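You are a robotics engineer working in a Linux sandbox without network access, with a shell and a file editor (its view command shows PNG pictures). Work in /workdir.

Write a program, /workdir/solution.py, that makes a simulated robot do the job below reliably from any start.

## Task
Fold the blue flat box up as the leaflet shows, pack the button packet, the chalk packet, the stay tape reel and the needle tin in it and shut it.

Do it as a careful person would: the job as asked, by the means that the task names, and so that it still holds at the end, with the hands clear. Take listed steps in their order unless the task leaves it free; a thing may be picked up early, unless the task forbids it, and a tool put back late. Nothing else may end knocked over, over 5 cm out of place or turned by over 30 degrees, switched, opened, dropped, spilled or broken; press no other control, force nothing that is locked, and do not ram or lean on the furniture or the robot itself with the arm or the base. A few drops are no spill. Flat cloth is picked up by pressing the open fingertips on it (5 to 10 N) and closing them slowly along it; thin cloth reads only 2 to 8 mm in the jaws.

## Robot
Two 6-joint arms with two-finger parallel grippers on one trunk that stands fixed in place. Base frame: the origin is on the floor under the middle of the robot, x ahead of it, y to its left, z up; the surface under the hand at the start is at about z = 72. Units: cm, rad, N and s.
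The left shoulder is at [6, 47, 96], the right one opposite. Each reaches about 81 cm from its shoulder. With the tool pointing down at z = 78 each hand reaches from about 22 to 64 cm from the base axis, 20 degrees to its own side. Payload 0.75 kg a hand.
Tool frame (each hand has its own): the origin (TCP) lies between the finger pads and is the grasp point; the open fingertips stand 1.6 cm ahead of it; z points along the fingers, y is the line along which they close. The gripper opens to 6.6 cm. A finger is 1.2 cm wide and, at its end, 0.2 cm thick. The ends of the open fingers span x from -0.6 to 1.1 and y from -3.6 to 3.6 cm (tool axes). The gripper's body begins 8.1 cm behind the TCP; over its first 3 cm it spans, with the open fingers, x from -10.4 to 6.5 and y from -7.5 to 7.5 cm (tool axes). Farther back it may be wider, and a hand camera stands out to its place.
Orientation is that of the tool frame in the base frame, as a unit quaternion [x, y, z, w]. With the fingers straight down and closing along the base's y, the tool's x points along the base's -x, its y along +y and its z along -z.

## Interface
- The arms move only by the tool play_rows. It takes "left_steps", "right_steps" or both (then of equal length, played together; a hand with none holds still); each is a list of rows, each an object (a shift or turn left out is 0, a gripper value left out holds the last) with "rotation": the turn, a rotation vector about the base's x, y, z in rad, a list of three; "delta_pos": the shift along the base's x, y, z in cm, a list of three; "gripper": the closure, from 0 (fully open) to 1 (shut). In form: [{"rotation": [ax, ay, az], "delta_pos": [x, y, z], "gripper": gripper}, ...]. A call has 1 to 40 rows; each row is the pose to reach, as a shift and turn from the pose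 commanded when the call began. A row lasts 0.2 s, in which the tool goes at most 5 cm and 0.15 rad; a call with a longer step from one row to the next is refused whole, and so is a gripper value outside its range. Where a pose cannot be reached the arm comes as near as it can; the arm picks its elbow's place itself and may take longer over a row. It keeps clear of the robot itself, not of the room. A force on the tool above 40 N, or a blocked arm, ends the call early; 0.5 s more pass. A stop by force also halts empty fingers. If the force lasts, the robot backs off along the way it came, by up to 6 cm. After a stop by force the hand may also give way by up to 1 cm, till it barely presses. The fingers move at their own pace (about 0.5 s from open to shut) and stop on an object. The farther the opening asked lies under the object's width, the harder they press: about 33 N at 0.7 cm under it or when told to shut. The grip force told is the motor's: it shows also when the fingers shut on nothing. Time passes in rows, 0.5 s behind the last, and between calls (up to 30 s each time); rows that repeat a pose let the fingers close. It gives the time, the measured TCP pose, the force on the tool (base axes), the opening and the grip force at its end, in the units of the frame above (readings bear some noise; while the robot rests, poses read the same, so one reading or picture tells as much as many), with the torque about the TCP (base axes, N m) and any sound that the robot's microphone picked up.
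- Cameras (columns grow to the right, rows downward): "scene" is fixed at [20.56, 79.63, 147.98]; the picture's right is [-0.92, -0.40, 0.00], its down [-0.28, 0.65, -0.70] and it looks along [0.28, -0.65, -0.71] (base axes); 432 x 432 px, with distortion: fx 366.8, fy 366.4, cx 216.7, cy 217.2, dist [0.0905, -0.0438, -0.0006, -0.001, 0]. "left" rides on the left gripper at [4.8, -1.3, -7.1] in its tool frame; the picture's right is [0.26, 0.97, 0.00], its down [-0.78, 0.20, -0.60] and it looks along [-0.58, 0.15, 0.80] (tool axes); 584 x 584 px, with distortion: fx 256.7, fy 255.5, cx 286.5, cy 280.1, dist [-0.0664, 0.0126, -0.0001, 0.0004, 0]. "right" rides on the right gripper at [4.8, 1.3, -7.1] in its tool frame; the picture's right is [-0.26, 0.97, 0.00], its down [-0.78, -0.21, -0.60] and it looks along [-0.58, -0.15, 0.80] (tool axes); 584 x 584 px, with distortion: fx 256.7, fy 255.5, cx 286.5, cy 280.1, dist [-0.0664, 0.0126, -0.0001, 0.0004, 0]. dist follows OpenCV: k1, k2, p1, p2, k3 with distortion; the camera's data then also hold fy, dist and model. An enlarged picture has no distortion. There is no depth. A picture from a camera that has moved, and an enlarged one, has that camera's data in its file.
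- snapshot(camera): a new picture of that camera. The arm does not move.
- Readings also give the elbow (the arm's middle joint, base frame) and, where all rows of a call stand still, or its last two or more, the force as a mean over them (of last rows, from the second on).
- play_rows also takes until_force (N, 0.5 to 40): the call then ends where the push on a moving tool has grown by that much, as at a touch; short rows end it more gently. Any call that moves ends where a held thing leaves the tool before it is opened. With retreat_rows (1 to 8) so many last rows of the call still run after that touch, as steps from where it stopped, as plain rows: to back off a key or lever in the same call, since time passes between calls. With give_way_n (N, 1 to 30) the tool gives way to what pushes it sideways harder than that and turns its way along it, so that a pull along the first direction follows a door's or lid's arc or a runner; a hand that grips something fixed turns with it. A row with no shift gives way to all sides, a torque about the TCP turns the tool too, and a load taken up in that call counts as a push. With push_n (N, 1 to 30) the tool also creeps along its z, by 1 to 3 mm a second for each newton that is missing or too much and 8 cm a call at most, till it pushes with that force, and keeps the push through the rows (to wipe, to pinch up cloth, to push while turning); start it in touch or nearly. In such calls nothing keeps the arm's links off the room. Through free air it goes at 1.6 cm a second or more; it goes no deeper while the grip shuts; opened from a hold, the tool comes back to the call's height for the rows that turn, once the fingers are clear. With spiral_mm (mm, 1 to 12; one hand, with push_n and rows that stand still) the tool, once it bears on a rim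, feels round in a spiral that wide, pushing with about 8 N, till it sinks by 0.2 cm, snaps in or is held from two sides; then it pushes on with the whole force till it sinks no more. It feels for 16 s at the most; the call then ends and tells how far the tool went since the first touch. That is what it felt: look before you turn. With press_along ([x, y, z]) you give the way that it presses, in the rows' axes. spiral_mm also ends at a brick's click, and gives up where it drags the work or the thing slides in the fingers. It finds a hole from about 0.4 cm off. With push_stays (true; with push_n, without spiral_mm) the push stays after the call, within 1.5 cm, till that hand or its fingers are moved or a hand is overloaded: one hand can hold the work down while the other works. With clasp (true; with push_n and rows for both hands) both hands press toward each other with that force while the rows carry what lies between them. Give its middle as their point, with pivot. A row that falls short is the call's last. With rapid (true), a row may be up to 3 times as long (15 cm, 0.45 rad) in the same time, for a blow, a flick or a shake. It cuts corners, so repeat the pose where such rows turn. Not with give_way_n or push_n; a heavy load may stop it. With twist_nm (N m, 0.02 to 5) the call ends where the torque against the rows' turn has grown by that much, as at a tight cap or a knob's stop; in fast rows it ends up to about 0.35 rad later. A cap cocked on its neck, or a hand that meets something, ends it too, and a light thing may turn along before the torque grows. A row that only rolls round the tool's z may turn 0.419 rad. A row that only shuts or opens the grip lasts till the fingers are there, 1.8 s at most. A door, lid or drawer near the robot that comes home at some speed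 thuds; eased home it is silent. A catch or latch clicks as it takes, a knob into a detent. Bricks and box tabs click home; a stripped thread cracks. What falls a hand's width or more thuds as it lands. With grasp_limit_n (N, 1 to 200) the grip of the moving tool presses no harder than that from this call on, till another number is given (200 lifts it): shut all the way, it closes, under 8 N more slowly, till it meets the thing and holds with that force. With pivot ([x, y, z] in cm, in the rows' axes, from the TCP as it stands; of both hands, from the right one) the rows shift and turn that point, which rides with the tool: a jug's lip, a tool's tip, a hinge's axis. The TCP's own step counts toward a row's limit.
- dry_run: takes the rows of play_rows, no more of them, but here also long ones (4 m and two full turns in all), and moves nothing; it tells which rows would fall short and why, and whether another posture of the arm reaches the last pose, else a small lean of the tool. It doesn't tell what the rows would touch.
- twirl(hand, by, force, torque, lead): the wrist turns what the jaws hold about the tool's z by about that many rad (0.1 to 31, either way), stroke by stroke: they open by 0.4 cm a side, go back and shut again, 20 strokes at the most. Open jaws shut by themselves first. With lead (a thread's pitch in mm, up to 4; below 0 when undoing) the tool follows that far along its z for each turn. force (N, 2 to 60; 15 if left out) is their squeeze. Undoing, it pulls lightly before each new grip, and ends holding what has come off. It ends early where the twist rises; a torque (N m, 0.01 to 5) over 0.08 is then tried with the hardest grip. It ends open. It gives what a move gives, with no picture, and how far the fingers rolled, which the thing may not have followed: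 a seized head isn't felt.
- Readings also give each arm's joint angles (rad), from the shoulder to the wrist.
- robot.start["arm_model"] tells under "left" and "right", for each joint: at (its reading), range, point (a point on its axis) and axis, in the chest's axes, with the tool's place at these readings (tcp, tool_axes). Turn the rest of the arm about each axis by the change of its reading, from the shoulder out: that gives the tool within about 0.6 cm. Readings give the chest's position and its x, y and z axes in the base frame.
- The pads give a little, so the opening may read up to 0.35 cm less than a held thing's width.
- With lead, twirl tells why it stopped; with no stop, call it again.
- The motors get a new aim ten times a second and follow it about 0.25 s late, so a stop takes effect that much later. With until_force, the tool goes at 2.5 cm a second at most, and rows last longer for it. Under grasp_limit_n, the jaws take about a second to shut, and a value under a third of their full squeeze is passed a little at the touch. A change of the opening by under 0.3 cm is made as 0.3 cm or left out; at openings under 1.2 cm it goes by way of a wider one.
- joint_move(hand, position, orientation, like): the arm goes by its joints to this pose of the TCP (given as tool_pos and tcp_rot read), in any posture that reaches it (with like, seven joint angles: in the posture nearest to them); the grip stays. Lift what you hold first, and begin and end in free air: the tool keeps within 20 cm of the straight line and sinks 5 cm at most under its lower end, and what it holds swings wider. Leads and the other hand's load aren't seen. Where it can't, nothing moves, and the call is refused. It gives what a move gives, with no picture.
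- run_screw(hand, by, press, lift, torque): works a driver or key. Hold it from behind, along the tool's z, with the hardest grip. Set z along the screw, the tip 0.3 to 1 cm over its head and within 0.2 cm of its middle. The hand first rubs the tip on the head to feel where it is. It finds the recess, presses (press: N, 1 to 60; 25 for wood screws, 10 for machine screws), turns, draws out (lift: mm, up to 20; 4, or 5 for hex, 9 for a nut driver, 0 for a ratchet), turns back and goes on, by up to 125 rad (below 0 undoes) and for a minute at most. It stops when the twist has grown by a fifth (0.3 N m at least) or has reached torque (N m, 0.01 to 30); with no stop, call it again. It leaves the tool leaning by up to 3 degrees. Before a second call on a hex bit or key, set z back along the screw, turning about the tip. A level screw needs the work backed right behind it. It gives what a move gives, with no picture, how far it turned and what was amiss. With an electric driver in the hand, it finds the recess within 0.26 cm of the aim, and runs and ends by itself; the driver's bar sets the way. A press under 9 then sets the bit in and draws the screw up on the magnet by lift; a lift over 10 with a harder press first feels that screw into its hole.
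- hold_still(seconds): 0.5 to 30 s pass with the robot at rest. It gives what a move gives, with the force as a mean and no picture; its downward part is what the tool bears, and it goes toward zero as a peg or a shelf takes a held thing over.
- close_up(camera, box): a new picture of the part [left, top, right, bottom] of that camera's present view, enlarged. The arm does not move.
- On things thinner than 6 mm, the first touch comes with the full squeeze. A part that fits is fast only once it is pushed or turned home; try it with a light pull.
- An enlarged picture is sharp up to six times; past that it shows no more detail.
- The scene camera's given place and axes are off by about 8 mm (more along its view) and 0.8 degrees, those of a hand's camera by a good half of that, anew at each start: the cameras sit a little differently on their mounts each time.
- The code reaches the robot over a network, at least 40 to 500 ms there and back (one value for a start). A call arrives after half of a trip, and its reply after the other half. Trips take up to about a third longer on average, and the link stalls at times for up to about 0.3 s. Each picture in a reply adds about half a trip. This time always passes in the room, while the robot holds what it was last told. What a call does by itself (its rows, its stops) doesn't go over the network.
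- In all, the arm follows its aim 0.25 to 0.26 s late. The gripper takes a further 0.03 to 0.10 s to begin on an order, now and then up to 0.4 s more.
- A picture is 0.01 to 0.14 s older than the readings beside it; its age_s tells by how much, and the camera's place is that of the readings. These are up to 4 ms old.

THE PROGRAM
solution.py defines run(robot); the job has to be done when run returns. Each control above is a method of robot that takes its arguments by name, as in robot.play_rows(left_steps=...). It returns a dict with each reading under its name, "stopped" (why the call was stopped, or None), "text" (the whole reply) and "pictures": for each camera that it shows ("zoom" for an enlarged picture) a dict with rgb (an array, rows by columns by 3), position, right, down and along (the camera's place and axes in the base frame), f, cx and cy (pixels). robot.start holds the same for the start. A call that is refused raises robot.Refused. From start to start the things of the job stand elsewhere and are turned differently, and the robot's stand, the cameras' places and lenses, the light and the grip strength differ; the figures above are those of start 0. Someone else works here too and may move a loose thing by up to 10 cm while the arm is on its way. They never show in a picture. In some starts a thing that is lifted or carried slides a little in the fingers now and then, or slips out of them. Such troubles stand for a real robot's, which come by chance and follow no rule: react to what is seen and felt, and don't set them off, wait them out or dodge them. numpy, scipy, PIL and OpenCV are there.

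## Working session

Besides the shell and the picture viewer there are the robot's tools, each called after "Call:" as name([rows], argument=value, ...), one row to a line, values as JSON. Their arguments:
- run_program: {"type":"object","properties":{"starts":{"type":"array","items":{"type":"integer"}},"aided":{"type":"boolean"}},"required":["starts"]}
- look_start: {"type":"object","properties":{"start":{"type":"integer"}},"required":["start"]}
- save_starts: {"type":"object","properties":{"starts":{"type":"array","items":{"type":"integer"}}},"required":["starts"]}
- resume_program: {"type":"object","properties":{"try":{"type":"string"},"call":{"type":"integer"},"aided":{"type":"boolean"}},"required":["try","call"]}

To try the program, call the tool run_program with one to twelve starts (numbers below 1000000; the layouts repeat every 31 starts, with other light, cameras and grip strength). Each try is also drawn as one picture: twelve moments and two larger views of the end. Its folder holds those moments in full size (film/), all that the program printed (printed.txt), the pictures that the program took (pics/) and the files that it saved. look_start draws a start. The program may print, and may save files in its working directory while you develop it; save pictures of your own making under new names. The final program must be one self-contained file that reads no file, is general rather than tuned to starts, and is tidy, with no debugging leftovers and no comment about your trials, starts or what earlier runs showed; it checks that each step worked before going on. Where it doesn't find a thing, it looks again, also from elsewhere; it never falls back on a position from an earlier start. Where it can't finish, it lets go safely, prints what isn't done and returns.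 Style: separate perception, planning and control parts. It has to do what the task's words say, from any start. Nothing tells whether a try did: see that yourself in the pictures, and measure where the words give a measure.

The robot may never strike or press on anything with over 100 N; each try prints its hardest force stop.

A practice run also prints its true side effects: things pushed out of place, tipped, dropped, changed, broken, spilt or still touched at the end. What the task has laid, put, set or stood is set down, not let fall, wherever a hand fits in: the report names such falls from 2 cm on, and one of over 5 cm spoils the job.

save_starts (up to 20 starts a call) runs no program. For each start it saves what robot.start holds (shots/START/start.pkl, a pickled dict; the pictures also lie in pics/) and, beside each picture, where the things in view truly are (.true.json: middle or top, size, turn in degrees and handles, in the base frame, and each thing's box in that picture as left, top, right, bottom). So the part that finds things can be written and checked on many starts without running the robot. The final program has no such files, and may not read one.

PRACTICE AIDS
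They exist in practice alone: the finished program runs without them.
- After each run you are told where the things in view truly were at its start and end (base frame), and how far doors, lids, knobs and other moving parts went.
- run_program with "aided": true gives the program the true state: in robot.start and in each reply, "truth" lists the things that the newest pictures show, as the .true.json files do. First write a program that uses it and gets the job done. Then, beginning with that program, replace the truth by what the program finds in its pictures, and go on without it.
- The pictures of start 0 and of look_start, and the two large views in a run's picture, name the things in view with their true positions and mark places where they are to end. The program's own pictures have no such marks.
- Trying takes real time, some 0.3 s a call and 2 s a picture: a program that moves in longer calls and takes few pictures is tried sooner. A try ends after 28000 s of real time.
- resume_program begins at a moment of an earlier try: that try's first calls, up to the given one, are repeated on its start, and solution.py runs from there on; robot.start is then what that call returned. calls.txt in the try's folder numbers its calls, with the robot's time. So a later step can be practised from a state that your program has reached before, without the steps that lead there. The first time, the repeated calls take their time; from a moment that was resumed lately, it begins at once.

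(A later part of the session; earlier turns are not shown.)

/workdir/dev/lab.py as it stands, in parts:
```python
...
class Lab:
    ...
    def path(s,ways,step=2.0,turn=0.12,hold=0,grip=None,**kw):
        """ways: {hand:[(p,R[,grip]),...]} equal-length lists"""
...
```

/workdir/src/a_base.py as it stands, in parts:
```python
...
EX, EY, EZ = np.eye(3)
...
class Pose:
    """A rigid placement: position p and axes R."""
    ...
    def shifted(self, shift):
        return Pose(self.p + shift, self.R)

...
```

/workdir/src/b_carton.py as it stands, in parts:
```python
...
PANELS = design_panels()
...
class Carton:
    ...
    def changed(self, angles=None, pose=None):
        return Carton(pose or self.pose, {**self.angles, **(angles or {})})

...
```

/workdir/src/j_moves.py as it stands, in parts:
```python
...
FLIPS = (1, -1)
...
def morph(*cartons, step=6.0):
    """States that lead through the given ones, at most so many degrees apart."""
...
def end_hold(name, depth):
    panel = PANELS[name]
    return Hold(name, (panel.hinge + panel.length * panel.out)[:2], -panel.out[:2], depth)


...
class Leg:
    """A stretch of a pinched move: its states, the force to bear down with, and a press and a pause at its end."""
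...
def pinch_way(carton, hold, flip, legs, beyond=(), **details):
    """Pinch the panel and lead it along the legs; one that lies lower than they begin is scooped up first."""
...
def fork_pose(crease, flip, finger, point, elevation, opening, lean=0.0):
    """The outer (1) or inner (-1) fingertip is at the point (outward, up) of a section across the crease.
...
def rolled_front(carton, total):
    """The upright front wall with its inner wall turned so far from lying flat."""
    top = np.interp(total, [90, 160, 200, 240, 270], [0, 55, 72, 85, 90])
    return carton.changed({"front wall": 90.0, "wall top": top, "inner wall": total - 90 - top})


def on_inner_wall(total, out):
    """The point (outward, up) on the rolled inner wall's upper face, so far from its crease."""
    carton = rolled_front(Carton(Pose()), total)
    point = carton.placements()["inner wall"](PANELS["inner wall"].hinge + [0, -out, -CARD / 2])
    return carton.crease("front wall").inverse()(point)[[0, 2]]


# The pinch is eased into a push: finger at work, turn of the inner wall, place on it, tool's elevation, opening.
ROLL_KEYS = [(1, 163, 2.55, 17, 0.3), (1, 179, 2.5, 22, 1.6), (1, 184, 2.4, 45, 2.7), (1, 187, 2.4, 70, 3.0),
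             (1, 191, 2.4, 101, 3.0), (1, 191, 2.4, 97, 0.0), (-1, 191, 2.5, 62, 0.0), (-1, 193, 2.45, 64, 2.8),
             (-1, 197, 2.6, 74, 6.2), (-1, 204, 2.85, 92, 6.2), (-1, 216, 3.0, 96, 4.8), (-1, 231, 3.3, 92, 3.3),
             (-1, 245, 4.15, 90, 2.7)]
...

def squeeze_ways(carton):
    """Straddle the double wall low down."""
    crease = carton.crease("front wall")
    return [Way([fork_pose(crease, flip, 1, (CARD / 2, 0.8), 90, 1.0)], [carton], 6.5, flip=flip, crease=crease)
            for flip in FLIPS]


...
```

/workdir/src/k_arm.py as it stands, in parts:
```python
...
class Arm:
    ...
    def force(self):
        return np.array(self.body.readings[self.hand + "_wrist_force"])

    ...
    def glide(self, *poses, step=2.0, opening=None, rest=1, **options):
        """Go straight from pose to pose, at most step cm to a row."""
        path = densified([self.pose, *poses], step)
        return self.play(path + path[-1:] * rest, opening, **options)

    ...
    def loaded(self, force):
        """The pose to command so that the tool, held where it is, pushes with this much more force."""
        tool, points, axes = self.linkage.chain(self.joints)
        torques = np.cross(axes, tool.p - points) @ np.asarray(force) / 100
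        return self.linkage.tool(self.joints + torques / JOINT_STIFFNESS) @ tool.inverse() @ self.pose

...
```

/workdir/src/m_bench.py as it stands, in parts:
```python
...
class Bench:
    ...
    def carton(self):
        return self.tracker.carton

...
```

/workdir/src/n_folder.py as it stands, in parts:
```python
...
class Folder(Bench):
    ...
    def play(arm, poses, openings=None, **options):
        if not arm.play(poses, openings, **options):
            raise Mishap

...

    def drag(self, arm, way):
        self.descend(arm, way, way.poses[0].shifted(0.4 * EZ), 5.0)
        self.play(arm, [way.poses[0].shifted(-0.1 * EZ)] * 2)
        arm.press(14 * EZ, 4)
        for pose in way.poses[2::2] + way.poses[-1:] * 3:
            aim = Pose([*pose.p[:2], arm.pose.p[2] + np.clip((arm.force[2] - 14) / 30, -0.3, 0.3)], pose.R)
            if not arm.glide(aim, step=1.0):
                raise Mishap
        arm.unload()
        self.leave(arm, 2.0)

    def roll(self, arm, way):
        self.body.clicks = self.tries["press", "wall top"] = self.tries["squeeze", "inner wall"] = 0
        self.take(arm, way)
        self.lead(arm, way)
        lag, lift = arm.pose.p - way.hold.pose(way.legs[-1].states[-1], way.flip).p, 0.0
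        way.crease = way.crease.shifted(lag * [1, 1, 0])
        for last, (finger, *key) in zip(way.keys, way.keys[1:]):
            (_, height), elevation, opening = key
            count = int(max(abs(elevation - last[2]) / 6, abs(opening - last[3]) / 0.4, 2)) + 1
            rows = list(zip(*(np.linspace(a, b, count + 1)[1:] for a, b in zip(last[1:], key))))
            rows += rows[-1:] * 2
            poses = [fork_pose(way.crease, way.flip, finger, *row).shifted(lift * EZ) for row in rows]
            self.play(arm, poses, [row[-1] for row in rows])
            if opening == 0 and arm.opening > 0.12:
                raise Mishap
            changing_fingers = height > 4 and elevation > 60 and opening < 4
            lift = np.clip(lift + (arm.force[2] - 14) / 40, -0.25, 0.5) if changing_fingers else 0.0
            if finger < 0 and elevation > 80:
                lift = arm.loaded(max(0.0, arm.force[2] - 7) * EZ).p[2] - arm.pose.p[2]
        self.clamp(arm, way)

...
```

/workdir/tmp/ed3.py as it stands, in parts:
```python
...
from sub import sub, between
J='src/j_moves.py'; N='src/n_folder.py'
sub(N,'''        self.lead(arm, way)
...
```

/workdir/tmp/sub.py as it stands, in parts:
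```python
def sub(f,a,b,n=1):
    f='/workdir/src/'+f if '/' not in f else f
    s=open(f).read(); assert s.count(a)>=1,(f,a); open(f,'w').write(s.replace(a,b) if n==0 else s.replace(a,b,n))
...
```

```bash
cd /workdir; grep -n -m1 -B12 -A3 "play/roll" runs/086_start97/log.txt | cut -c1-190; echo; grep -n -m1 -B12 -A3 "play/roll" runs/090_start97/log.txt | cut -c1-190; echo;  grep -n -m1 -B12 -A3 "play/roll" runs/090_start23/log.txt | cut -c1-190; echo; grep -n -m1 -B12 -A3 "play/roll" runs/090_start21/log.txt | cut -c1-190
```

```text
17-m13 #316 pinch >(33,44,-165) e(1,1.0) v2:0.92 (33.3,43.8,-165)[-0.6,-0.2,0] LS85 LFE86 LBE86 RS82 RFE81? RBE87
18-m14 #333 pinch >(33,44,-165) e(1,1.0) v2:0.92 (33.2,43.8,-165)[-0.6,-0.2,-0] LS85 LFE86 LBE86 RS82 RFE81? RBE87
19-m15 #350 pinch FW e(1,0.74) v2:0.87 (33.2,44.1,-165)[-0.6,-0.3,-0] FW53 LS84 LFE87 LBE86 RS81? RFE86 RBE88
20-m16 #376 pinch WT e(1,0.85) v2:0.83 (33.0,43.4,-165)[-0.6,-0.2,0] FW49 WT48 LS84 LFE86 LBE87 RS82 RFE86 RBE88
21-  #399 l glide/desce tip [-0.17 -9.62  9.85] el 83 B [0.61 0.07]0 F [-1.  1.  3.] M [ 0.  -0.1  0.1] w 2.04 | FW=48 WT=49 IW=1
22-  #400 l glide/settl tip [ 0.07 -9.71  9.36] el 83 B [0.61 0.07]0 F [-0. -0.  2.] M [ 0.  0. -0.] w 2.04 | FW=48 WT=49 IW=1
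23-  #401 l glide/take tip [ -0.11 -10.04   6.94] el 83 B [0.61 0.07]0 F [-2.  1.  2.] M [ 0.  -0.1  0. ] w 2.04 | FW=48 WT=49 IW=1
24-  #402 l play/take tip [ -0.04 -10.2    6.76] el 83 B [0.64 0.17]0 F [-1.  0.  2.] M [-0.   0.2 -0. ] w 0.18 | FW=45 WT=51 IW=1
25-  #403 l play/lead tip [ 0.3  -4.78  5.79] el 17 B [0.95 0.19]0 F [ 3. -2.  5.] M [ 0.1 -0.   0.1] w 0.18 | FW=81 WT=75 IW=7
26-  #404 l press/lead tip [ 0.29 -4.84  5.7 ] el 16 B [0.95 0.19]0 F [ 2. -2.  8.] M [-0.1 -0.1  0.1] w 0.18 | FW=80 WT=77 IW=7
27-  #405 l press/lead tip [ 0.3  -4.83  5.55] el 16 B [0.95 0.19]0 F [-0. -1. 13.] M [-0.6 -0.  -0.2] w 0.2 | FW=80 WT=80 IW=6
28-  #406 l play/lead tip [ 0.26 -3.82  5.43] el 17 B [0.95 0.19]0 F [ 3. -6. 14.] M [-0.4  0.1 -0.1] w 0.23 | FW=91 WT=77 IW=-0
29:  #407 l play/roll tip [ 0.28 -3.08  3.81] el 22 B [0.94 0.5 ]0 F [-2. -1.  4.] M [-0.2  0.  -0. ] w 1.68 | FW=91 WT=86 IW=11
30-  #408 l play/roll tip [ 0.35 -2.46  3.92] el 46 B [0.96 0.6 ]0 F [-2.  2. -1.] M [-0.1  0.1  0. ] w 2.81 | FW=88 WT=86 IW=7
31-  #409 l play/roll tip [ 0.2  -2.37  4.22] el 70 B [0.84 0.53]0 F [-2.  3. -0.] M [-0.1 -0.   0.1] w 3.11 | FW=84 WT=92 IW=8
32-  #410 l play/roll tip [ 0.18 -2.26  4.89] el 79 B [0.84 0.53]0 F [-3.  1.  2.] M [-0.1 -0.  -0. ] w 3.1 | FW=85 WT=95 IW=9

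21-  #326 l glide/settl tip [-0.41 -9.86  9.17] el 83 B [-0.31 -0.54]0 F [-3. -0.  2.] M [ 0. -0.  0.] w 2.0 | FW=47 WT=48 IW=1
22-  #327 l glide/settl tip [-0.37 -9.88  9.18] el 83 B [-0.31 -0.54]0 F [-3. -0. -1.] M [ 0. -0.  0.] w 2.0 | FW=47 WT=48 IW=1
23-  #328 l glide/take tip [  0.65 -10.31   6.12] el 83 B [-0.31 -0.54]0 F [1. 1. 2.] M [-0.   0.1  0. ] w 2.0 | FW=47 WT=48 IW=1
24-  #329 l play/take tip [  0.32 -10.44   5.99] el 83 B [-0.56 -0.35]0 F [ 2. -1.  2.] M [ 0.  -0.3  0. ] w 0.18 | FW=44 WT=51 IW=1
25-  #330 l play/lead tip [-0.47 -8.03  6.14] el 51 B [-1.29 -0.  ]1 F [-2. -0.  2.] M [ 0.1 -0.2  0. ] w 0.19 | FW=56 WT=69 IW=4
26-  #331 l play/lead tip [ 0.01 -5.37  5.59] el 19 B [-0.98  0.09]0 F [-2. -1.  4.] M [ 0.1  0.  -0. ] w 0.18 | FW=78 WT=77 IW=6
27-  #332 l press/lead tip [ 0.01 -5.38  5.56] el 19 B [-0.98  0.09]0 F [-3. -2.  7.] M [-0.  -0.1  0.1] w 0.18 | FW=78 WT=78 IW=6
28-  #333 l press/lead tip [ 0.01 -5.37  5.53] el 18 B [-0.9   0.14]0 F [-3. -0.  9.] M [-0.1  0.1 -0.2] w 0.18 | FW=78 WT=79 IW=6
29-  #334 l press/lead tip [ 0.02 -5.38  5.44] el 18 B [-0.9   0.14]0 F [-1. -3. 13.] M [-0.5 -0.1  0.1] w 0.19 | FW=77 WT=81 IW=5
30-  #335 l press/lead tip [-0.01 -5.64  5.32] el 18 B [-0.9   0.14]0 F [ 2. -3. 14.] M [-0.6 -0.1  0.4] w 0.2 | FW=73 WT=87 IW=4
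31-  #336 l press/lead tip [-0.06 -6.    5.22] el 19 B [-0.96  0.23]0 F [ 1. -1. 13.] M [-0.4 -0.   0.1] w 0.19 | FW=68 WT=91 IW=4
32-  #337 l play/lead tip [-0.31 -5.19  5.22] el 19 B [-1.19  0.92]0 F [-2. -6. 13.] M [-0.4 -0.1  0.2] w 0.2 | FW=70 WT=92 IW=3
33:  #338 l play/roll tip [-0.44 -4.22  3.86] el 23 B [-1.19  0.92]0 F [2. 0. 6.] M [-0.3 -0.1  0. ] w 2.06 | FW=75 WT=97 IW=8
34-  #339 l play/roll tip [-0.44 -3.7   3.7 ] el 45 B [-1.19  0.92]0 F [2. 2. 6.] M [-0.2  0.  -0.1] w 3.35 | FW=72 WT=98 IW=7
35-  #340 l play/roll tip [-0.27 -3.19  4.32] el 71 B [-1.11  0.97]0 F [2. 1. 4.] M [-0.2  0.1 -0.1] w 4.01 | FW=69 WT=97 IW=7
36-  #341 l play/roll tip [-0.25 -3.19  5.49] el 77 B [-1.11  0.97]0 F [-2.  0.  5.] M [-0.1 -0.1 -0. ] w 3.99 | FW=69 WT=96 IW=7

21-m15 #357 pinch WT e(1,0.36) v2:0.88 (42.4,21.8,140)[0.3,0.5,-0] FW45 WT48 LS80 LFE89 RS84 RFE90
22-VARIANT deepflat
23-  #380 l glide/desce tip [ -0.49 -10.32   9.66] el 86 B [ 0.11 -0.58]0 F [-1.  0.  1.] M [ 0. -0. -0.] w 1.97 | FW=44 WT=50 IW=1
24-  #381 l glide/settl tip [ -0.04 -10.42   9.28] el 86 B [ 0.11 -0.58]0 F [-1.  1.  2.] M [-0.  0.  0.] w 1.97 | FW=44 WT=50 IW=1
25-  #382 l glide/take tip [  0.09 -10.51   5.71] el 86 B [ 0.11 -0.58]0 F [-1.  0.  2.] M [-0.  -0.1  0. ] w 1.97 | FW=44 WT=50 IW=1
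26-  #383 l play/take tip [  0.09 -10.55   5.68] el 86 B [ 0.06 -0.37]0 F [2. 1. 2.] M [-0.   0.2  0. ] w 0.2 | FW=44 WT=49 IW=1
27-  #384 l play/lead tip [ 0.03 -8.2   6.3 ] el 53 B [-0.02 -0.43]1 F [0. 1. 1.] M [ 0.1 -0.1  0. ] w 0.2 | FW=61 WT=62 IW=3
28-  #385 l play/lead tip [ 0.24 -5.57  5.57] el 19 B [0.17 0.12]0 F [ 5. -1.  5.] M [0.2 0.1 0. ] w 0.2 | FW=79 WT=76 IW=6
29-  #386 l press/lead tip [ 0.16 -5.58  5.56] el 19 B [0.17 0.12]0 F [ 6. -1.  7.] M [ 0.1  0.  -0. ] w 0.2 | FW=79 WT=76 IW=6
30-  #387 l press/lead tip [ 0.14 -5.58  5.52] el 18 B [0.17 0.12]0 F [ 6. -2.  8.] M [-0.  0. -0.] w 0.2 | FW=78 WT=77 IW=6
31-  #388 l press/lead tip [ 0.29 -5.64  5.4 ] el 18 B [0.25 0.18]0 F [-1. -1. 13.] M [-0.3  0.  -0.4] w 0.2 | FW=77 WT=82 IW=4
32-  #389 l play/lead tip [ 0.36 -5.23  5.37] el 19 B [0.25 0.18]0 F [-1. -4. 12.] M [-0.4  0.1 -0.3] w 0.2 | FW=81 WT=83 IW=-0
33:  #390 l play/roll tip [ 0.71 -4.33  3.71] el 23 B [0.54 0.3 ]0 F [-2.  1.  8.] M [-0.4  0.   0. ] w 2.11 | FW=84 WT=95 IW=9
34-  #391 l play/roll tip [ 0.61 -3.7   3.56] el 46 B [0.47 0.24]0 F [-1.  2.  8.] M [-0.3 -0.   0.1] w 3.43 | FW=82 WT=95 IW=8
35-  #392 l play/roll tip [ 0.43 -3.34  4.2 ] el 71 B [0.25 0.18]0 F [-2.  1.  6.] M [-0.2 -0.1  0.1] w 3.74 | FW=80 WT=96 IW=8
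36-  #393 l play/roll tip [ 0.36 -3.21  5.48] el 76 B [0.25 0.18]0 F [ 3. -0.  4.] M [-0.2  0.   0. ] w 4.01 | FW=80 WT=94 IW=6

26-VARIANT deepflat
27-  #419 l glide/desce tip [ -0.09 -10.01   9.93] el 86 B [0.14 0.22]0 F [-1.  1.  2.] M [ 0.  -0.1  0. ] w 2.01 | FW=47 WT=46 IW=2
28-  #420 l glide/settl tip [ 0.16 -9.97  9.29] el 86 B [0.14 0.22]0 F [2. 1. 1.] M [-0.  0.  0.] w 2.01 | FW=47 WT=46 IW=2
29-  #421 l glide/settl tip [  0.11 -10.04   9.31] el 86 B [0.14 0.22]0 F [ 1. -0. -0.] M [ 0. -0. -0.] w 2.01 | FW=47 WT=46 IW=2
30-  #422 l glide/take tip [ -0.36 -10.53   6.07] el 86 B [0.14 0.22]0 F [-1. -0.  3.] M [ 0.  -0.1  0. ] w 2.01 | FW=47 WT=46 IW=2
31-  #423 l play/take tip [ -0.13 -10.49   5.88] el 86 B [0.37 0.38]0 F [-1. -0.  2.] M [-0.   0.3 -0. ] w 0.18 | FW=45 WT=48 IW=1
32-  #424 l play/lead tip [ 0.51 -7.99  6.26] el 53 B [0.9  0.49]0 F [ 3. -1.  2.] M [ 0.2  0.1 -0. ] w 0.18 | FW=61 WT=62 IW=3
33-  #425 l play/lead tip [-0.07 -5.4   5.73] el 19 B [0.52 0.66]0 F [ 3. -2.  3.] M [0.2 0.1 0. ] w 0.18 | FW=81 WT=72 IW=7
34-  #426 l press/lead tip [-0.05 -5.42  5.62] el 19 B [0.43 0.67]0 F [ 4. -1.  7.] M [0.  0.1 0. ] w 0.19 | FW=80 WT=73 IW=7
35-  #427 l press/lead tip [-0.05 -5.45  5.54] el 18 B [0.43 0.67]0 F [ 2. -1.  9.] M [-0.1  0.1  0.1] w 0.19 | FW=80 WT=75 IW=7
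36-  #428 l press/lead tip [-0.07 -5.49  5.46] el 18 B [0.43 0.67]0 F [ 1. -1. 14.] M [-0.4  0.2 -0.1] w 0.19 | FW=79 WT=78 IW=6
37-  #429 l play/lead tip [-0.07 -4.41  5.4 ] el 19 B [0.43 0.67]0 F [ 1. -4. 15.] M [-0.4  0.1 -0.2] w 0.21 | FW=92 WT=74 IW=-1
38:  #430 l play/roll tip [ 0.12 -3.75  3.81] el 23 B [0.56 0.85]0 F [-2. -1.  5.] M [-0.2 -0.   0. ] w 1.99 | FW=91 WT=86 IW=9
39-  #431 l play/roll tip [ 0.12 -2.99  3.75] el 46 B [0.56 0.85]0 F [-1.  1.  2.] M [-0.  0.  0.] w 3.34 | FW=90 WT=84 IW=7
40-  #432 l play/roll tip [-0.15 -2.41  4.36] el 70 B [0.36 0.89]0 F [-3.  0.  0.] M [-0.2 -0.   0.1] w 4.01 | FW=88 WT=84 IW=7
41-  #433 l play/roll tip [ 0.06 -2.23  5.43] el 77 B [0.56 0.85]0 F [3. 1. 5.] M [-0.1  0.   0.1] w 3.98 | FW=88 WT=86 IW=7
```

```bash
cd /workdir; cat src/c_robot.py | sed -n 1,93p; sed -n 1,151p src/h_reach.py; grep -n "tip" dev/common.py | head
```

```text
# ---------------------------------------------------------------- the robot's design

JOINTS = [0, 1, 3, 4, 5, 6]
JOINT_STIFFNESS = np.array([45.0, 265.0, 227.0, 30.0, 45.0, 10.0])
ROW_SHIFT, ROW_TURN = 4.8, 0.145
FULL_OPENING = 6.6
TIP_X, TIP_Z = 0.3, 1.6
FINGER_SECTIONS = [(TIP_Z, -0.2, 0.8, 0.2), (-2.5, -1.1, 1.9, 1.7), (-6.6, -1.8, 3.2, 3.3)]


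def finger_corners(opening, side):
    """Corners of one wedge-shaped finger in the tool frame, from the tip back."""
    return np.array([[x, side * (opening / 2 + out), z] for z, low, high, thick in FINGER_SECTIONS
                     for x, out in ((high, 0), (low, 0), (low, thick), (high, thick))])


def spin(axis, angles):
    """Turns about the y (1) or z (2) axis for an array of angles."""
    a, b = (axis + 1) % 3, (axis + 2) % 3
    R = np.zeros(np.shape(angles) + (3, 3))
    R[..., axis, axis] = 1
    R[..., a, a] = R[..., b, b] = np.cos(angles)
    R[..., b, a] = np.sin(angles)
    R[..., a, b] = -R[..., b, a]
    return R


class Linkage:
    """An arm with a swivel, two pitch joints and a roll-pitch-roll wrist."""

    def __init__(self, model, chest):
        points, at = np.array(model["point"])[JOINTS], np.array(model["at"])[JOINTS]
        self.low, self.high = np.array(model["range"])[JOINTS].T
        self.sense = np.sign(model["axis"][0][2])
        self.shoulder = points[1] + chest
        self.upper = (spin(2, self.sense * at[0]) @ spin(1, at[1])).T @ (points[2] - points[1]) * [1, 0, 1]
        self.fore = np.linalg.norm(points[4] - points[2])
        self.hand = np.linalg.norm(model["tcp"] - points[4])

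    def chain(self, q):
        """The tool's pose, with a point on each joint's axis and that axis."""
        R, point, points, axes = np.eye(3), self.shoulder, [], []
        links = [0 * EZ, self.upper, self.fore * EZ, 0 * EZ, 0 * EZ, self.hand * EZ]
        for angle, axis, link in zip(q, self.sense * np.outer([1, 0, 0, 1, 0, 1], EZ) + np.outer(
                [0, 1, 1, 0, 1, 0], EY), links):
            points.append(point)
            axes.append(R @ axis)
            R = R @ turn(axis * angle)
            point = point + R @ link
        return Pose(point, R), np.array(points), np.array(axes)

    def tool(self, q):
        return self.chain(q)[0]

    def solve(self, p, R):
        """Joint angles for arrays of poses (elbow up, wrist bent forward) and the spare reach in cm."""
        span = p - self.hand * R[..., 2] - self.shoulder
        far, upper = np.linalg.norm(span, axis=-1), np.linalg.norm(self.upper)
        bearing = np.arctan2(span[..., 1], span[..., 0])
        slope = np.arctan2(np.hypot(span[..., 0], span[..., 1]), span[..., 2])
        rise = np.arccos(np.clip((upper ** 2 + far ** 2 - self.fore ** 2) / (2 * upper * far), -1, 1))
        fall = np.arccos(np.clip((self.fore ** 2 + far ** 2 - upper ** 2) / (2 * self.fore * far), -1, 1))
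        pitch = slope - rise - np.arctan2(self.upper[0], self.upper[2])
        M = np.swapaxes(spin(2, bearing) @ spin(1, slope + fall), -1, -2) @ R
        q = np.stack([self.sense * bearing, pitch, slope + fall - pitch,
                      self.sense * np.arctan2(M[..., 1, 2], M[..., 0, 2]),
                      np.arccos(np.clip(M[..., 2, 2], -1, 1)),
                      self.sense * np.arctan2(M[..., 2, 1], -M[..., 2, 0])], -1)
        return q, upper + self.fore - far

    @staticmethod
    def flipped(q):
        """The other wrist posture for the same pose."""
        q = q * [1, 1, 1, 1, -1, 1] + [0, 0, 0, np.pi, 0, np.pi]
        return (q + np.pi) % (2 * np.pi) - np.pi

    def nearest(self, q, like):
        """Of the postures equal to q, the one nearest to like; rolls may come out past their limits."""
        options = [like + (option - like + np.pi) % (2 * np.pi) - np.pi for option in (q, self.flipped(q))]
        first = np.abs(options[0] - like).sum(-1) <= np.abs(options[1] - like).sum(-1)
        return np.where(first[..., None], *options)

    def track(self, p, R, start):
        """Joint angles along paths (second last axis of p), carried on from the start posture."""
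        q, spare = self.solve(p, R)
        for step in range(q.shape[-2]):
            q[..., step, :] = start = self.nearest(q[..., step, :], start)
        return q, spare

    def slack(self, q):
        return np.minimum(q - self.low, self.high - q).min(-1)


# ---------------------------------------------------------------- planning: what an arm can do, and where

PLATFORM_FRONT, PLATFORM_HEIGHT = 17.5, 12.0
TIGHTEST_ELBOW = 2.87
HAND_POINTS = np.array([[x, y, z] for x in (-3, 3) for y in (-7.5, 7.5) for z in (-8.1, -11)]
                       + [[-10.4, y, z] for y in (-2.3, 2.3) for z in (-8.1, -12)] + [[6.5, 0, -7]]
                       + [[x, y, -20] for x in (-4, 4) for y in (-4, 4)])


def stacked(poses):
    return np.array([pose.p for pose in poses]), np.array([pose.R for pose in poses])


def tool_at(tip, z, y):
    """The tool pose with the middle between the fingertips at this point."""
    R = axes_from(z, y)
    return Pose(tip - R @ [TIP_X, 0, TIP_Z], R)


def map_values(grid, points):
    cells = np.int32((points[..., :2] - GRID_ORIGIN) / CELL + 0.5)
    return grid[np.clip(cells[..., 1], 0, len(grid) - 1), np.clip(cells[..., 0], 0, grid.shape[1] - 1)]


class Room:
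    """What the hands and the carton have to keep clear of."""

    UNKNOWN_HEIGHT = 10.0

    def __init__(self):
        self.edge, self.far, self.low = PLATFORM_FRONT, 62.0, 0.0
        self.free = np.zeros(GRID_X.shape, np.uint8)
        self.space, self.space_aloft, self.heights = np.zeros((3, *GRID_X.shape), np.float32)

    def learn(self, bare, carton):
        """Take in the bare table: its near edge, the leaflet's foot, and where things may stand."""
        under = cv2.dilate(covered_cells(carton.corners().values()), disc(3))
        labels = cv2.connectedComponents(bare | under | self.free)[1]
        self.free = np.uint8(labels == np.median(labels[under > 0]))
        rows = (bare & self.free)[np.abs(GRID_Y[:, 0] - 20) < 35] > 0
        self.edge = float(np.percentile(GRID_X[0, rows[rows.any(1)].argmax(1)], 20))
        self.free[GRID_X < self.edge + 2] = 1
        blocked = (self.free == 0) & (GRID_X > 55) & (np.abs(GRID_Y - 25) < 15)
        self.far = float(GRID_X[blocked].min(initial=75.0))
        self.space = cv2.distanceTransform(self.free, cv2.DIST_L2, 5) * CELL
        self.heights = np.float32(self.space < 1.0) * self.UNKNOWN_HEIGHT

    def lower(self, outline, height):
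        """Note that nothing within this outline stands higher, so that the hands and the lid may pass over it."""
        cells = covered_cells([outline])
        self.heights[cells > 0] = np.minimum(self.heights[cells > 0], height)
        self.space_aloft, self.low = cv2.distanceTransform(self.free | cells, cv2.DIST_L2, 5) * CELL, height

    def clearance(self, p, R):
        """For tool poses, the least room left round the hand's body, in cm."""
        points = p[..., None, :] + np.einsum("...ij,nj->...ni", R, HAND_POINTS)
        x, y, z = np.moveaxis(points - TABLE_Z * EZ, -1, 0)
        gaps = [z + 1.5 - map_values(self.heights, points), np.maximum(x - PLATFORM_FRONT, z - PLATFORM_HEIGHT),
                np.maximum(self.far - x + 0.25 * z, -15 - y)]
        return np.min(gaps, (0, -1))

    def berth(self, points):
        """For sets of the carton's points, the least room left round them, in cm."""
        aloft = map_values(self.space_aloft, points) * (points[..., 2] > TABLE_Z + self.low + 1.0)
        return np.minimum(np.maximum(map_values(self.space, points), aloft), points[..., 0] - PLATFORM_FRONT).min(-1)


def path_merit(linkage, room, p, R):
    """For paths (second last axis of p): the joints along the better wrist posture, and an ease from 1 down.

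    Below 0 the path is out of reach, runs into a joint's limit or the room, or spins the wrist too fast.
    """
    first = linkage.solve(p[..., 0, :], R[..., 0, :, :])[0]
    clear = room.clearance(p, R).min(-1) / 3.0
    options = []
    for start in (first, linkage.flipped(first)):
        q, spare = linkage.track(p, R, start)
        jerk = np.abs(np.diff(q, axis=-2, prepend=q[..., :1, :])).max((-1, -2))
        terms = [clear, (spare.min(-1) - 1.0) / 7.0, (linkage.slack(q).min(-1) - 0.08) / 0.4, (0.75 - jerk) / 0.5,
                 (TIGHTEST_ELBOW - q[..., 2].max(-1)) / 0.25]
        options.append((q, np.minimum(np.min(terms, 0), 1.0) - 0.03 * np.abs(q[..., 3]).mean(-1)))
    (q0, ease0), (q1, ease1) = options
    return np.where((ease0 >= ease1)[..., None, None], q0, q1), np.maximum(ease0, ease1)


def view_poses(mount, target, distance, slopes):
    """Tool poses from which the hand camera has the target just above the fingertips."""
    sight_in_tool = unit(mount.R @ [0, -0.22, 1])
    poses = []
    for slope in slopes:
        for bearing in np.arange(0, 360, 45 if slope < 80 else 120):
            sight = -np.array([cosd(slope) * cosd(bearing), cosd(slope) * sind(bearing), sind(slope)])
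            for roll in np.arange(0, 360, 45):
                R = axes_from(sight, [cosd(roll), sind(roll), 0]) @ axes_from(sight_in_tool, EY).T
                if R[2, 2] < -0.55:
                    poses.append(Pose(target - distance * sight - R @ mount.p, R))
    return poses


def reachable_views(tracker, room, hand, target, distance, slopes, floor):
    """Easy poses, with their joints, that show the target and keep the fingers off the carton and above the floor.

    If there are only a few at this distance, those from farther off are added.
    """
    rim, views = rim_points(tracker.carton), []
    for farther in (0, 5, 10):
        poses = view_poses(tracker.mount(hand), target, distance + farther, slopes)
        p, R = stacked(poses)
        q, ease = path_merit(tracker.linkages[hand], room, p[:, None], R[:, None])
        good = np.flatnonzero((ease > 0.3) & (p[:, 2] > floor) & (np.abs(q[:, 0, 3]) < 1.9))
        views += [(poses[i], q[i, 0]) for i in good if tool_gap(poses[i], rim) > 2.0]
        if len(views) > 9:
            break
    return [pose for pose, _ in views], np.array([q for _, q in views]).reshape(-1, 6)


def calibration_postures(tracker, room, hand, target, start, count):
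    """Postures that show the target and differ from each other as much as may be, in a handy order."""
    _, options = reachable_views(tracker, room, hand, target, 28, (50, 70), TABLE_Z + 12)
    options = options[np.abs(options[:, 5]) < 2.4]
    chosen, weights = [start], np.array([2, 2, 2, 1, 2, 0.7])
    for _ in range(min(count, len(options))):
        gaps = np.min([np.linalg.norm((options - q) * weights, axis=1) for q in chosen], 0)
        chosen.append(options[gaps.argmax()])
    return sorted(chosen[1:], key=lambda q: q[3] + 0.3 * q[5])


def telling_view(tracker, room, hand, template, start, folds, taken):
    """The posture from which the hand camera tells most about these folds and the carton's place."""
    carton, mount = tracker.carton, tracker.mount(hand)
    corners = carton.corners()
    target = np.mean([corners[name].mean(0) for name in ["floor", *folds]], 0)
    poses, options = reachable_views(tracker, room, hand, target, 27, (52, 68), ceiling(carton))
    if not poses:
        return None
    nearby = np.argsort(np.abs(options - start).sum(1))[:32]
    placed, merits = carton.placements(), []
    for index in nearby:
        camera = poses[index] @ mount
        chosen, points, _, _ = visible_rim(carton, camera.p)
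        pixels = template.project(points, camera)
        seen = template.in_view(pixels, 10) & (sample(template.fingers, pixels[None], 1.0)[0] < 0.1)
        merit = np.log(seen.sum() + 5.0) - 0.12 * np.abs(options[index] - start).sum()
        for name in folds:
            swing = np.cross(placed[name].R @ PANELS[name].axis, points - placed[name](PANELS[name].hinge))
            motion = np.linalg.norm(template.project(points + 0.02 * swing, camera) - pixels, axis=1)
            merit += 0.5 * np.log((motion ** 2)[seen & RIM_MOVED_BY[chosen, FOLDS.index(name)]].sum() + 1) / len(folds)
        merits.append(merit - sum(3 * np.exp(-np.linalg.norm(camera.p - eye) / 12) for eye in taken))
    return options[nearby[np.argmax(merits)]]
29:    tip=lambda s:arm.pose([TIP_X,s*f*arm.opening/2,TIP_Z]); M=lambda:B.body.readings['left_wrist_torque']@ay; g=lambda:B.body.readings['left_grip_force']
30:    arm.play([above.shifted(-.65*EZ)]*2); want=push*EZ+inward*C.R[:,0]; arm.press(want,3.5); x0=I(tip(-1))[0]
34:        arm.play([Pose.about(tip(-1),ay*np.radians(.8))@arm.loaded(.6*(arm.force-want))])
35:    tr=[f"PRY {ABBR[name]} {th0:.0f} in {x0:.2f}>{I(tip(-1))[[0,2]]} out {I(tip(1))[[0,2]]} k{k} M {M():.2f} F {(C.R.T@arm.force).round()} g{g():.0f}:"]
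36:    p0=arm.pose; piv=tip(-1); w0=arm.opening; l=0; peak=th0; n=0
38:        p0=arm.loaded(.6*(arm.force-want)); piv=tip(-1); l+=stage
40:        tr.append(f"{TRUTH[name]['now']:.0f}/g{g():.0f}/{arm.opening-w0:.2f}/{arm.force@C.R[:,0]:.0f},{arm.force[2]:.0f}/{I(tip(-1))[0]:.1f}")
42:        o=I(tip(1)); peak=np.degrees(np.arctan2(o[2]+.15+L*sind(th0)*0,o[0]))+th0
46:def tips(B,arm,C,f,tag,name):
117:    p=arm.pose; tip=p([TIP_X,-f*arm.opening/2,TIP_Z]) ; side=f if (p.R[:,1]*f)[2]>0 else -f
```

```bash
cd /workdir; mkdir -p bak/c15 && cp src/* bak/c15/; cat tmp/sub.py; cat > tmp/ed15.py <<'EOF'
import sys,re; sys.path.insert(0,'tmp')
from sub import sub
s=open('src/j_moves.py').read()
a=s.index('ROLL_KEYS = ['); b=s.index('def squeeze_ways')
s=s[:a]+'''ROLL_KEYS = [(1, 163, 2.1, 17, 0.3), (1, 178, 2.05, 22, 1.7), (1, 182, 2.0, 45, 3.0), (1, 184, 2.05, 70, 3.4),
             (1, 186, 2.1, 102, 3.4), (1, 186, 2.1, 98, 0.0), (-1, 186, 2.2, 63, 0.0), (-1, 190, 2.15, 65, 2.8),
             (-1, 197, 2.2, 75, 6.0), (-1, 208, 2.45, 92, 6.0), (-1, 220, 2.8, 96, 4.7), (-1, 233, 3.2, 92, 3.3),
             (-1, 245, 4.15, 90, 2.7)]


def roll_ways(carton):
    """Pinch the inner wall, lead it over the ears, then push it down with one finger while the other backs the wall.

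    The tray slides ahead of the pinch until it is pressed down; only then does a further push right the front wall.
    """
    over = [rolled_front(carton.changed(pose=carton.pose @ Pose(slip * EY)), ROLL_KEYS[0][1])
            for slip in np.linspace(0, 2.0, 7)]
    legs = [Leg(morph(carton, over[0]), lift=0.0)]
    hold = end_hold("inner wall", PANELS["inner wall"].length - ROLL_KEYS[0][2])
    keys = [(finger, on_inner_wall(total, out), elevation, opening) for finger, total, out, elevation, opening in ROLL_KEYS]
    crease, ways = over[-1].crease("front wall"), []
    for flip in FLIPS:
        beyond = [(fork_pose(crease, flip, *key), rolled_front(over[-1], row[1])) for key, row in zip(keys, ROLL_KEYS)]
        pushes = [hold.pose(state, flip) for state in over[1:]]
        ways.append(pinch_way(carton, hold, flip, legs, beyond, pushes=pushes, keys=keys, crease=crease))
    return ways


'''+s[b:]
open('src/j_moves.py','w').write(s)
sub('src/n_folder.py','''    def drag(self, arm, way):''','''    @staticmethod
    def shove(arm, poses, force):
        """Go through the poses, at the height at which the tool bears down with this force."""
        for pose in poses:
            height = arm.pose.p[2] + np.clip((arm.force[2] - force) / 30, -0.3, 0.3)
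            if not arm.glide(Pose([*pose.p[:2], height], pose.R), step=1.0):
                raise Mishap

    def drag(self, arm, way):''')
sub('src/n_folder.py','''        for pose in way.poses[2::2] + way.poses[-1:] * 3:
            aim = Pose([*pose.p[:2], arm.pose.p[2] + np.clip((arm.force[2] - 14) / 30, -0.3, 0.3)], pose.R)
            if not arm.glide(aim, step=1.0):
                raise Mishap
''','''        self.shove(arm, way.poses[2::2] + way.poses[-1:] * 3, 14)
''')
sub('src/n_folder.py','''        lag, lift = arm.pose.p - way.hold.pose(way.legs[-1].states[-1], way.flip).p, 0.0
        way.crease = way.crease.shifted(lag * [1, 1, 0])
        for last, (finger, *key) in zip(way.keys, way.keys[1:]):
            (_, height), elevation, opening = key
''','''        self.shove(arm, way.pushes, 15)
        self.play(arm, [arm.loaded(arm.force / 2)] * 2)
        poses, lift = way.pushes, 0.0
        for last, (finger, *key) in zip(way.keys, way.keys[1:]):
            (_, height), elevation, opening = key
            if elevation < 50:
                way.crease = way.crease.shifted((arm.pose.p - poses[-1].p) * [1, 1, 0])
''')
EOF
python3 tmp/ed15.py; grep -n "def densified" -A12 src/a_base.py; sed -n 1,200p dev/dev.py | cut -c1-260 | head -120; cat mk.py
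```

```text
def sub(f,a,b,n=1):
    f='/workdir/src/'+f if '/' not in f else f
    s=open(f).read(); assert s.count(a)>=1,(f,a); open(f,'w').write(s.replace(a,b) if n==0 else s.replace(a,b,n))
def between(f,a,b,new):
    f='/workdir/src/'+f if '/' not in f else f
    s=open(f).read(); i=s.index(a); j=s.index(b,i) if b else len(s); open(f,'w').write(s[:i]+new+s[j:])
106:def densified(poses, step, turn_step=None):
107-    """The way through the poses, less the first, in steps of at most so many cm and a matching turn."""
108-    path = []
109-    for a, b in zip(poses, poses[1:]):
110-        angle = np.linalg.norm(rotvec_of(a.R @ b.R.T))
111-        count = int(max(np.linalg.norm(b.p - a.p) / step, angle / (turn_step or min(0.12, 0.12 * step)))) + 1
112-        path += [a.toward(b, share) for share in np.arange(1, count + 1) / count]
113-    return path


import sys, pickle, time, base64, zlib, traceback
np.set_printoptions(precision=2, suppress=True, linewidth=170)
LOG=open('log.txt','w'); TRUTH={}; FRESH=[]; NV=[0]
def log(*a):
    print(*a,file=LOG); LOG.flush()
def short(n): return n.replace('blue flat box','').strip() or 'box'
ABBR={n:''.join(w[0] for w in n.split()).upper() for n in FOLDS}; ABBR['lid']='LID'; ABBR['lid flap']='FLAP'
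_call=Body.call; CALLS=[]
def _logged(self,control,**a):
    try: r=_call(self,control,**a)
    except Trouble as t: log('   REFUSED',str(t)[:100],{k:np.round(v,2) for k,v in a.items() if k in('position','like')},self.readings['left_joint angles']); raise
    CALLS.append((control,a,{k:v for k,v in r.items() if k not in('pictures','truth')}))
    if r.get('truth'):
        FRESH[:]=[short(t['name']) for t in r['truth']]
        for t in r['truth']: TRUTH[short(t['name'])]=t
    extra=[l[:130] for l in r['text'].split('\n') if not l.startswith(('left_','right_','chest','clock','left joints','right joints','stops so far')) and 'as much as was asked' not in l]
    if control in('play_rows','joint_move','hold_still') and (extra or r['stopped']): log('   !',self.robot._n-1+OFFSET[0],control,r['stopped'] or '',[e for e in extra if not r['stopped'] or r['stopped'][:20] not in e])
    return r
Body.call=_logged
def fmt(angles): return ' '.join(f'{ABBR[n]}={v:.0f}' for n,v in angles.items() if abs(v)>1.5)
def truth_line():
    if 'box' not in TRUTH: return ''
    b=TRUTH['box']; return f"T({b['centre'][0]},{b['centre'][1]},{b['yaw']:.0f}{' tilt %d'%b['tilt'] if b['tilt'] else ''}) "+fmt({n:TRUTH[n]['now'] for n in FOLDS if n in FRESH and 'now' in TRUTH[n]})
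def est(B,tag=''):
    c=B.carton; log(f"#{B.body.robot._n-1} {tag} E({c.pose.p[0]:.1f},{c.pose.p[1]:.1f},{c.pose.yaw:.1f}) {fmt(c.angles)} | {truth_line()}")
def state(B,arm,tag,frame,aim=None):
    p=frame.inverse()@arm.pose; s=''
    if aim is not None: s=f'err {frame.R.T@(arm.pose.p-aim.p)} {np.degrees(frame.R.T@rotvec_of(arm.pose.R@aim.R.T)).round(1)}'
    log(f"#{B.body.robot._n-1} {tag} tip {p([TIP_X,0,TIP_Z])} {s} F {(frame.R.T@arm.force).round(0)} w {arm.opening} g {B.body.readings[arm.hand+'_grip_force']:.0f} | {truth_line()}")
def draw(pic,cam,carton):
    im=pic.rgb.copy(); ch,pts,J,e=edge_evidence(pic,cam,carton,3)
    for uv,m in zip(pic.project(pts,cam),e): cv2.circle(im,tuple(int(v) for v in uv*16),16,(255,255,0) if abs(m)<2.5 else (255,0,0),-1,cv2.LINE_AA,4)
    return im
def save(im,tag):
    NV[0]+=1; cv2.imwrite(f'v_{NV[0]:03d}_{tag}.jpg',im[...,::-1])
DETAIL=True; DRAW=False; VERB=0; LAST=[]
_conv=is_convincing
def is_convincing(tracker,pictures,folds):
    r=_conv(tracker,pictures,folds); LAST[:]=[len(pictures),rim_share(tracker,pictures)]
    if not r: log('   unsure',len(pictures),f'{LAST[1]:.2f}',{ABBR[n]:(round(tracker.carton.angles[n]),*map(int,tracker.agreement(pictures,fold=n))) for n in folds})
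    if DRAW or not r:
        for p in pictures[-2 if len(pictures)==2 else -1:]: save(draw(p,tracker.camera(p)[0],tracker.carton),'fit')
    return r
_perform=Folder.perform; _glance=Bench.glance; _play=Arm.play; _easiest=easiest; EASE=[None]; NM=[0]; STOP=[None]
def easiest(*a):
    r=_easiest(*a); EASE[0]=(r[0],round(r[2],2)); return r
def diffs(B):
    c=B.carton; b=TRUTH.get('box'); o=[]
    for n in FOLDS:
        t=TRUTH[n].get('now') if n in TRUTH and n in FRESH else None
        if abs(c.angles[n])>2.5 or abs(t or 0)>2.5: o.append(f"{ABBR[n]}{c.angles[n]:.0f}"+(f"/{t:.0f}" if t is not None and abs(t-c.angles[n])>2.5 else '' if t is not None else '?'))
    return f"({c.pose.p[0]:.1f},{c.pose.p[1]:.1f},{c.pose.yaw:.0f})"+(f"[{b['centre'][0]-c.pose.p[0]:.1f},{b['centre'][1]-c.pose.p[1]:.1f},{wrap_deg(b['yaw']-c.pose.yaw):.0f}] " if b else ' ')+' '.join(o)
class Halt(Exception): pass
def perform(B,move):
    if STOP[0] and STOP[0](B,move): raise Halt
    checkpoint(B,f'm{B.count:02d}',quiet=True); n=B.body.robot._n-1+OFFSET[0]; B.count+=1; NOTE[:]=[]
    global VERB
    VERB={'wall top':('FW','WT'),'inner wall':('FW','WT','IW'),'left lid wing':('LLW',),'right lid wing':('RLW',)}.get(move.name,0) if DETAIL and (move.skill in('overbend','roll') or move.name in WINGS and move.skill=='pinch') else 0
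    try: _perform(B,move)
    finally: VERB=0; log(f"m{B.count-1:02d} #{n} {move.skill} {ABBR.get(move.name,'')}{'>(%.0f,%.0f,%.0f)'%(*move.goal.p[:2],move.goal.yaw) if move.goal else ''} {' '.join(NOTE)} v{LAST[0]}:{LAST[1]:.2f} {diffs(B)}")
LAST[:]=[0,0]; NOTE=[]
def glance(B,arm,*a):
    NOTE.append(f'e{EASE[0]}'.replace(' ','')); p=B.carton.pose; r=_glance(B,arm,*a); g=pose_gap(p,B.carton.pose)
    if not r or g>.15: NOTE.append(f'glance {g:.2f}' if r else 'MOVED')
    return r
def play(arm,poses,*a,**k):
    r=_play(arm,poses,*a,**k)
    if VERB: R=arm.tracker.carton.pose.R; P=arm.tracker.carton.pose.inverse()@arm.pose; log(f"  #{arm.body.robot._n-1+OFFSET[0]} {arm.hand[0]} {sys._getframe(1).f_code.co_name[:5]}/{sys._getframe(2).f_code.co_name[:5]} tip {P([TIP_X,0,TIP_Z])} el {np.degrees(n
    return r
Folder.perform=perform; Bench.glance=glance; Arm.play=play; Bench.count=0
def _mis(self,*a): NOTE.append('MISHAP:'+sys._getframe(1).f_code.co_name+'/'+sys._getframe(2).f_code.co_name)
Mishap.__init__=_mis
def peek(B,point,size=28,tag='peek'):
    w=B.first['scene']; cam=B.tracker.camera(w)[0]; uv=w.project(np.array(point,float),cam); h=size/2*w.focal[0]/np.linalg.norm(point-cam.p)
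    c=np.clip(uv-h,0,w.size-1-2*h); r=B.body.call('close_up',camera='scene',box=[int(v) for v in(*c,*(c+2*h))]); save(r['pictures']['zoom']['rgb'],tag)
def handpic(B,arm,tag='hand'): save(B.body.call('snapshot',camera=arm.hand)['pictures'][arm.hand]['rgb'],tag)
def checkpoint(B,name,extra=None,quiet=False):
    B.body.call('hold_still',seconds=0.5); n=B.body.robot._n-1
    t=B.tracker; pose=lambda p:(p.p,p.R)
    d=dict(errors=t.errors,cov=t.cov,carton=(pose(t.carton.pose),t.carton.angles),truth=TRUTH,fresh=FRESH,room=B.room.__dict__,extra=extra,more=dict(count=B.count,tries=dict(B.tries),clicks=B.body.clicks,taught=len(B.taught),board=pose(B.board) if B.board else
    open(f'ck_{name}_{n+OFFSET[0]}.pkz','wb').write(zlib.compress(pickle.dumps(d)))
    if not quiet: log('checkpoint',name,n+OFFSET[0])
OFFSET=[0]
class Shim:
    def __init__(s,robot,start): s.__dict__.update(_r=robot,start=start)
    def __getattr__(s,k): return getattr(s._r,k)
def begin(robot,cls=None):
    cls=cls or Folder
    if not globals().get('CK'):
        B=cls(robot); B.start={k:v for k,v in robot.start.items() if k!='truth'}
        B.start['pictures']={k:{**v,'rgb':np.zeros_like(v['rgb'])} for k,v in B.start['pictures'].items()}
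        for t in robot.start.get('truth',[]): TRUTH[short(t['name'])]=t; FRESH.append(short(t['name']))
        return B
    d=pickle.loads(zlib.decompress(base64.b64decode(CK))); B=cls(Shim(robot,d['start'])); B.start=d['start']; B.body.readings.update(d['readings'])
    t=B.tracker; t.errors=d['errors']; t.cov=d['cov']; t.carton=Carton(Pose(*d['carton'][0]),d['carton'][1]); TRUTH.update(d['truth']); FRESH[:]=d['fresh']; B.room.__dict__.update(d['room']); B.extra=d['extra']
    m=d.get('more')
    if m: B.count=m['count']; B.tries=Counter(m['tries']); B.body.clicks=m['clicks']; B.taught=[B.left,B.right][:m.get('taught',1+bool(m['tries'].get('calibrate')))]; B.board=Pose(*m['board']) if m['board'] else None
    for i,(a,b) in zip(getattr(B,'items',[]),(m or {}).get('items',[])): i.pose=a and Pose(*a); i.place=b and Pose(*b)
    OFFSET[0]=CKN-(robot._n-1)
    return B
def run(robot):
    t0=time.time(); B=begin(robot,globals().get('Job'))
    try: experiment(B)
    except Halt: log('halt')
    except Trouble as t: log('TROUBLE',t)
    except Exception: log(traceback.format_exc())
    pickle.dump(CALLS,open('calls.pkl','wb'))
    log(f"end #{robot._n-1} clock {B.body.readings['clock']} real {time.time()-t0:.0f}")
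#!/usr/bin/env python3
"""mk.py experiment.py [run checkpoint] : dev build.  mk.py final : tidy build"""
import sys,glob,zlib,base64,os
src=''.join(open(f).read() for f in sorted(glob.glob('/workdir/src/*.py')))
if sys.argv[1]!='final':
    src+=open('/workdir/dev/dev.py').read()+'\n'+''.join(open(f).read()+'\n' for f in sys.argv[1].split(','))
    if len(sys.argv)>2:
        r=(sys.argv[2].split('s')+['*'])[:2]; f=glob.glob(f'/workdir/runs/{int(r[0]):03d}_start{r[1]}/ck_{sys.argv[3]}_*.pk?')[0]; n=int(f[:-4].split('_')[-1])
        n=max(int(l.split()[0]) for l in open(os.path.dirname(f)+'/calls.txt') if 'hold_still' in l and int(l.split()[0])<=n)
        src+=f"\nCK={base64.b64encode((zlib.compress(open(f,'rb').read()) if f[-1]=='l' else open(f,'rb').read()))!r}\nCKN={n}\n"; print('resume',f.split('/')[-2],n)
compile(src,'solution.py','exec'); open('/workdir/solution.py','w').write(src)
```

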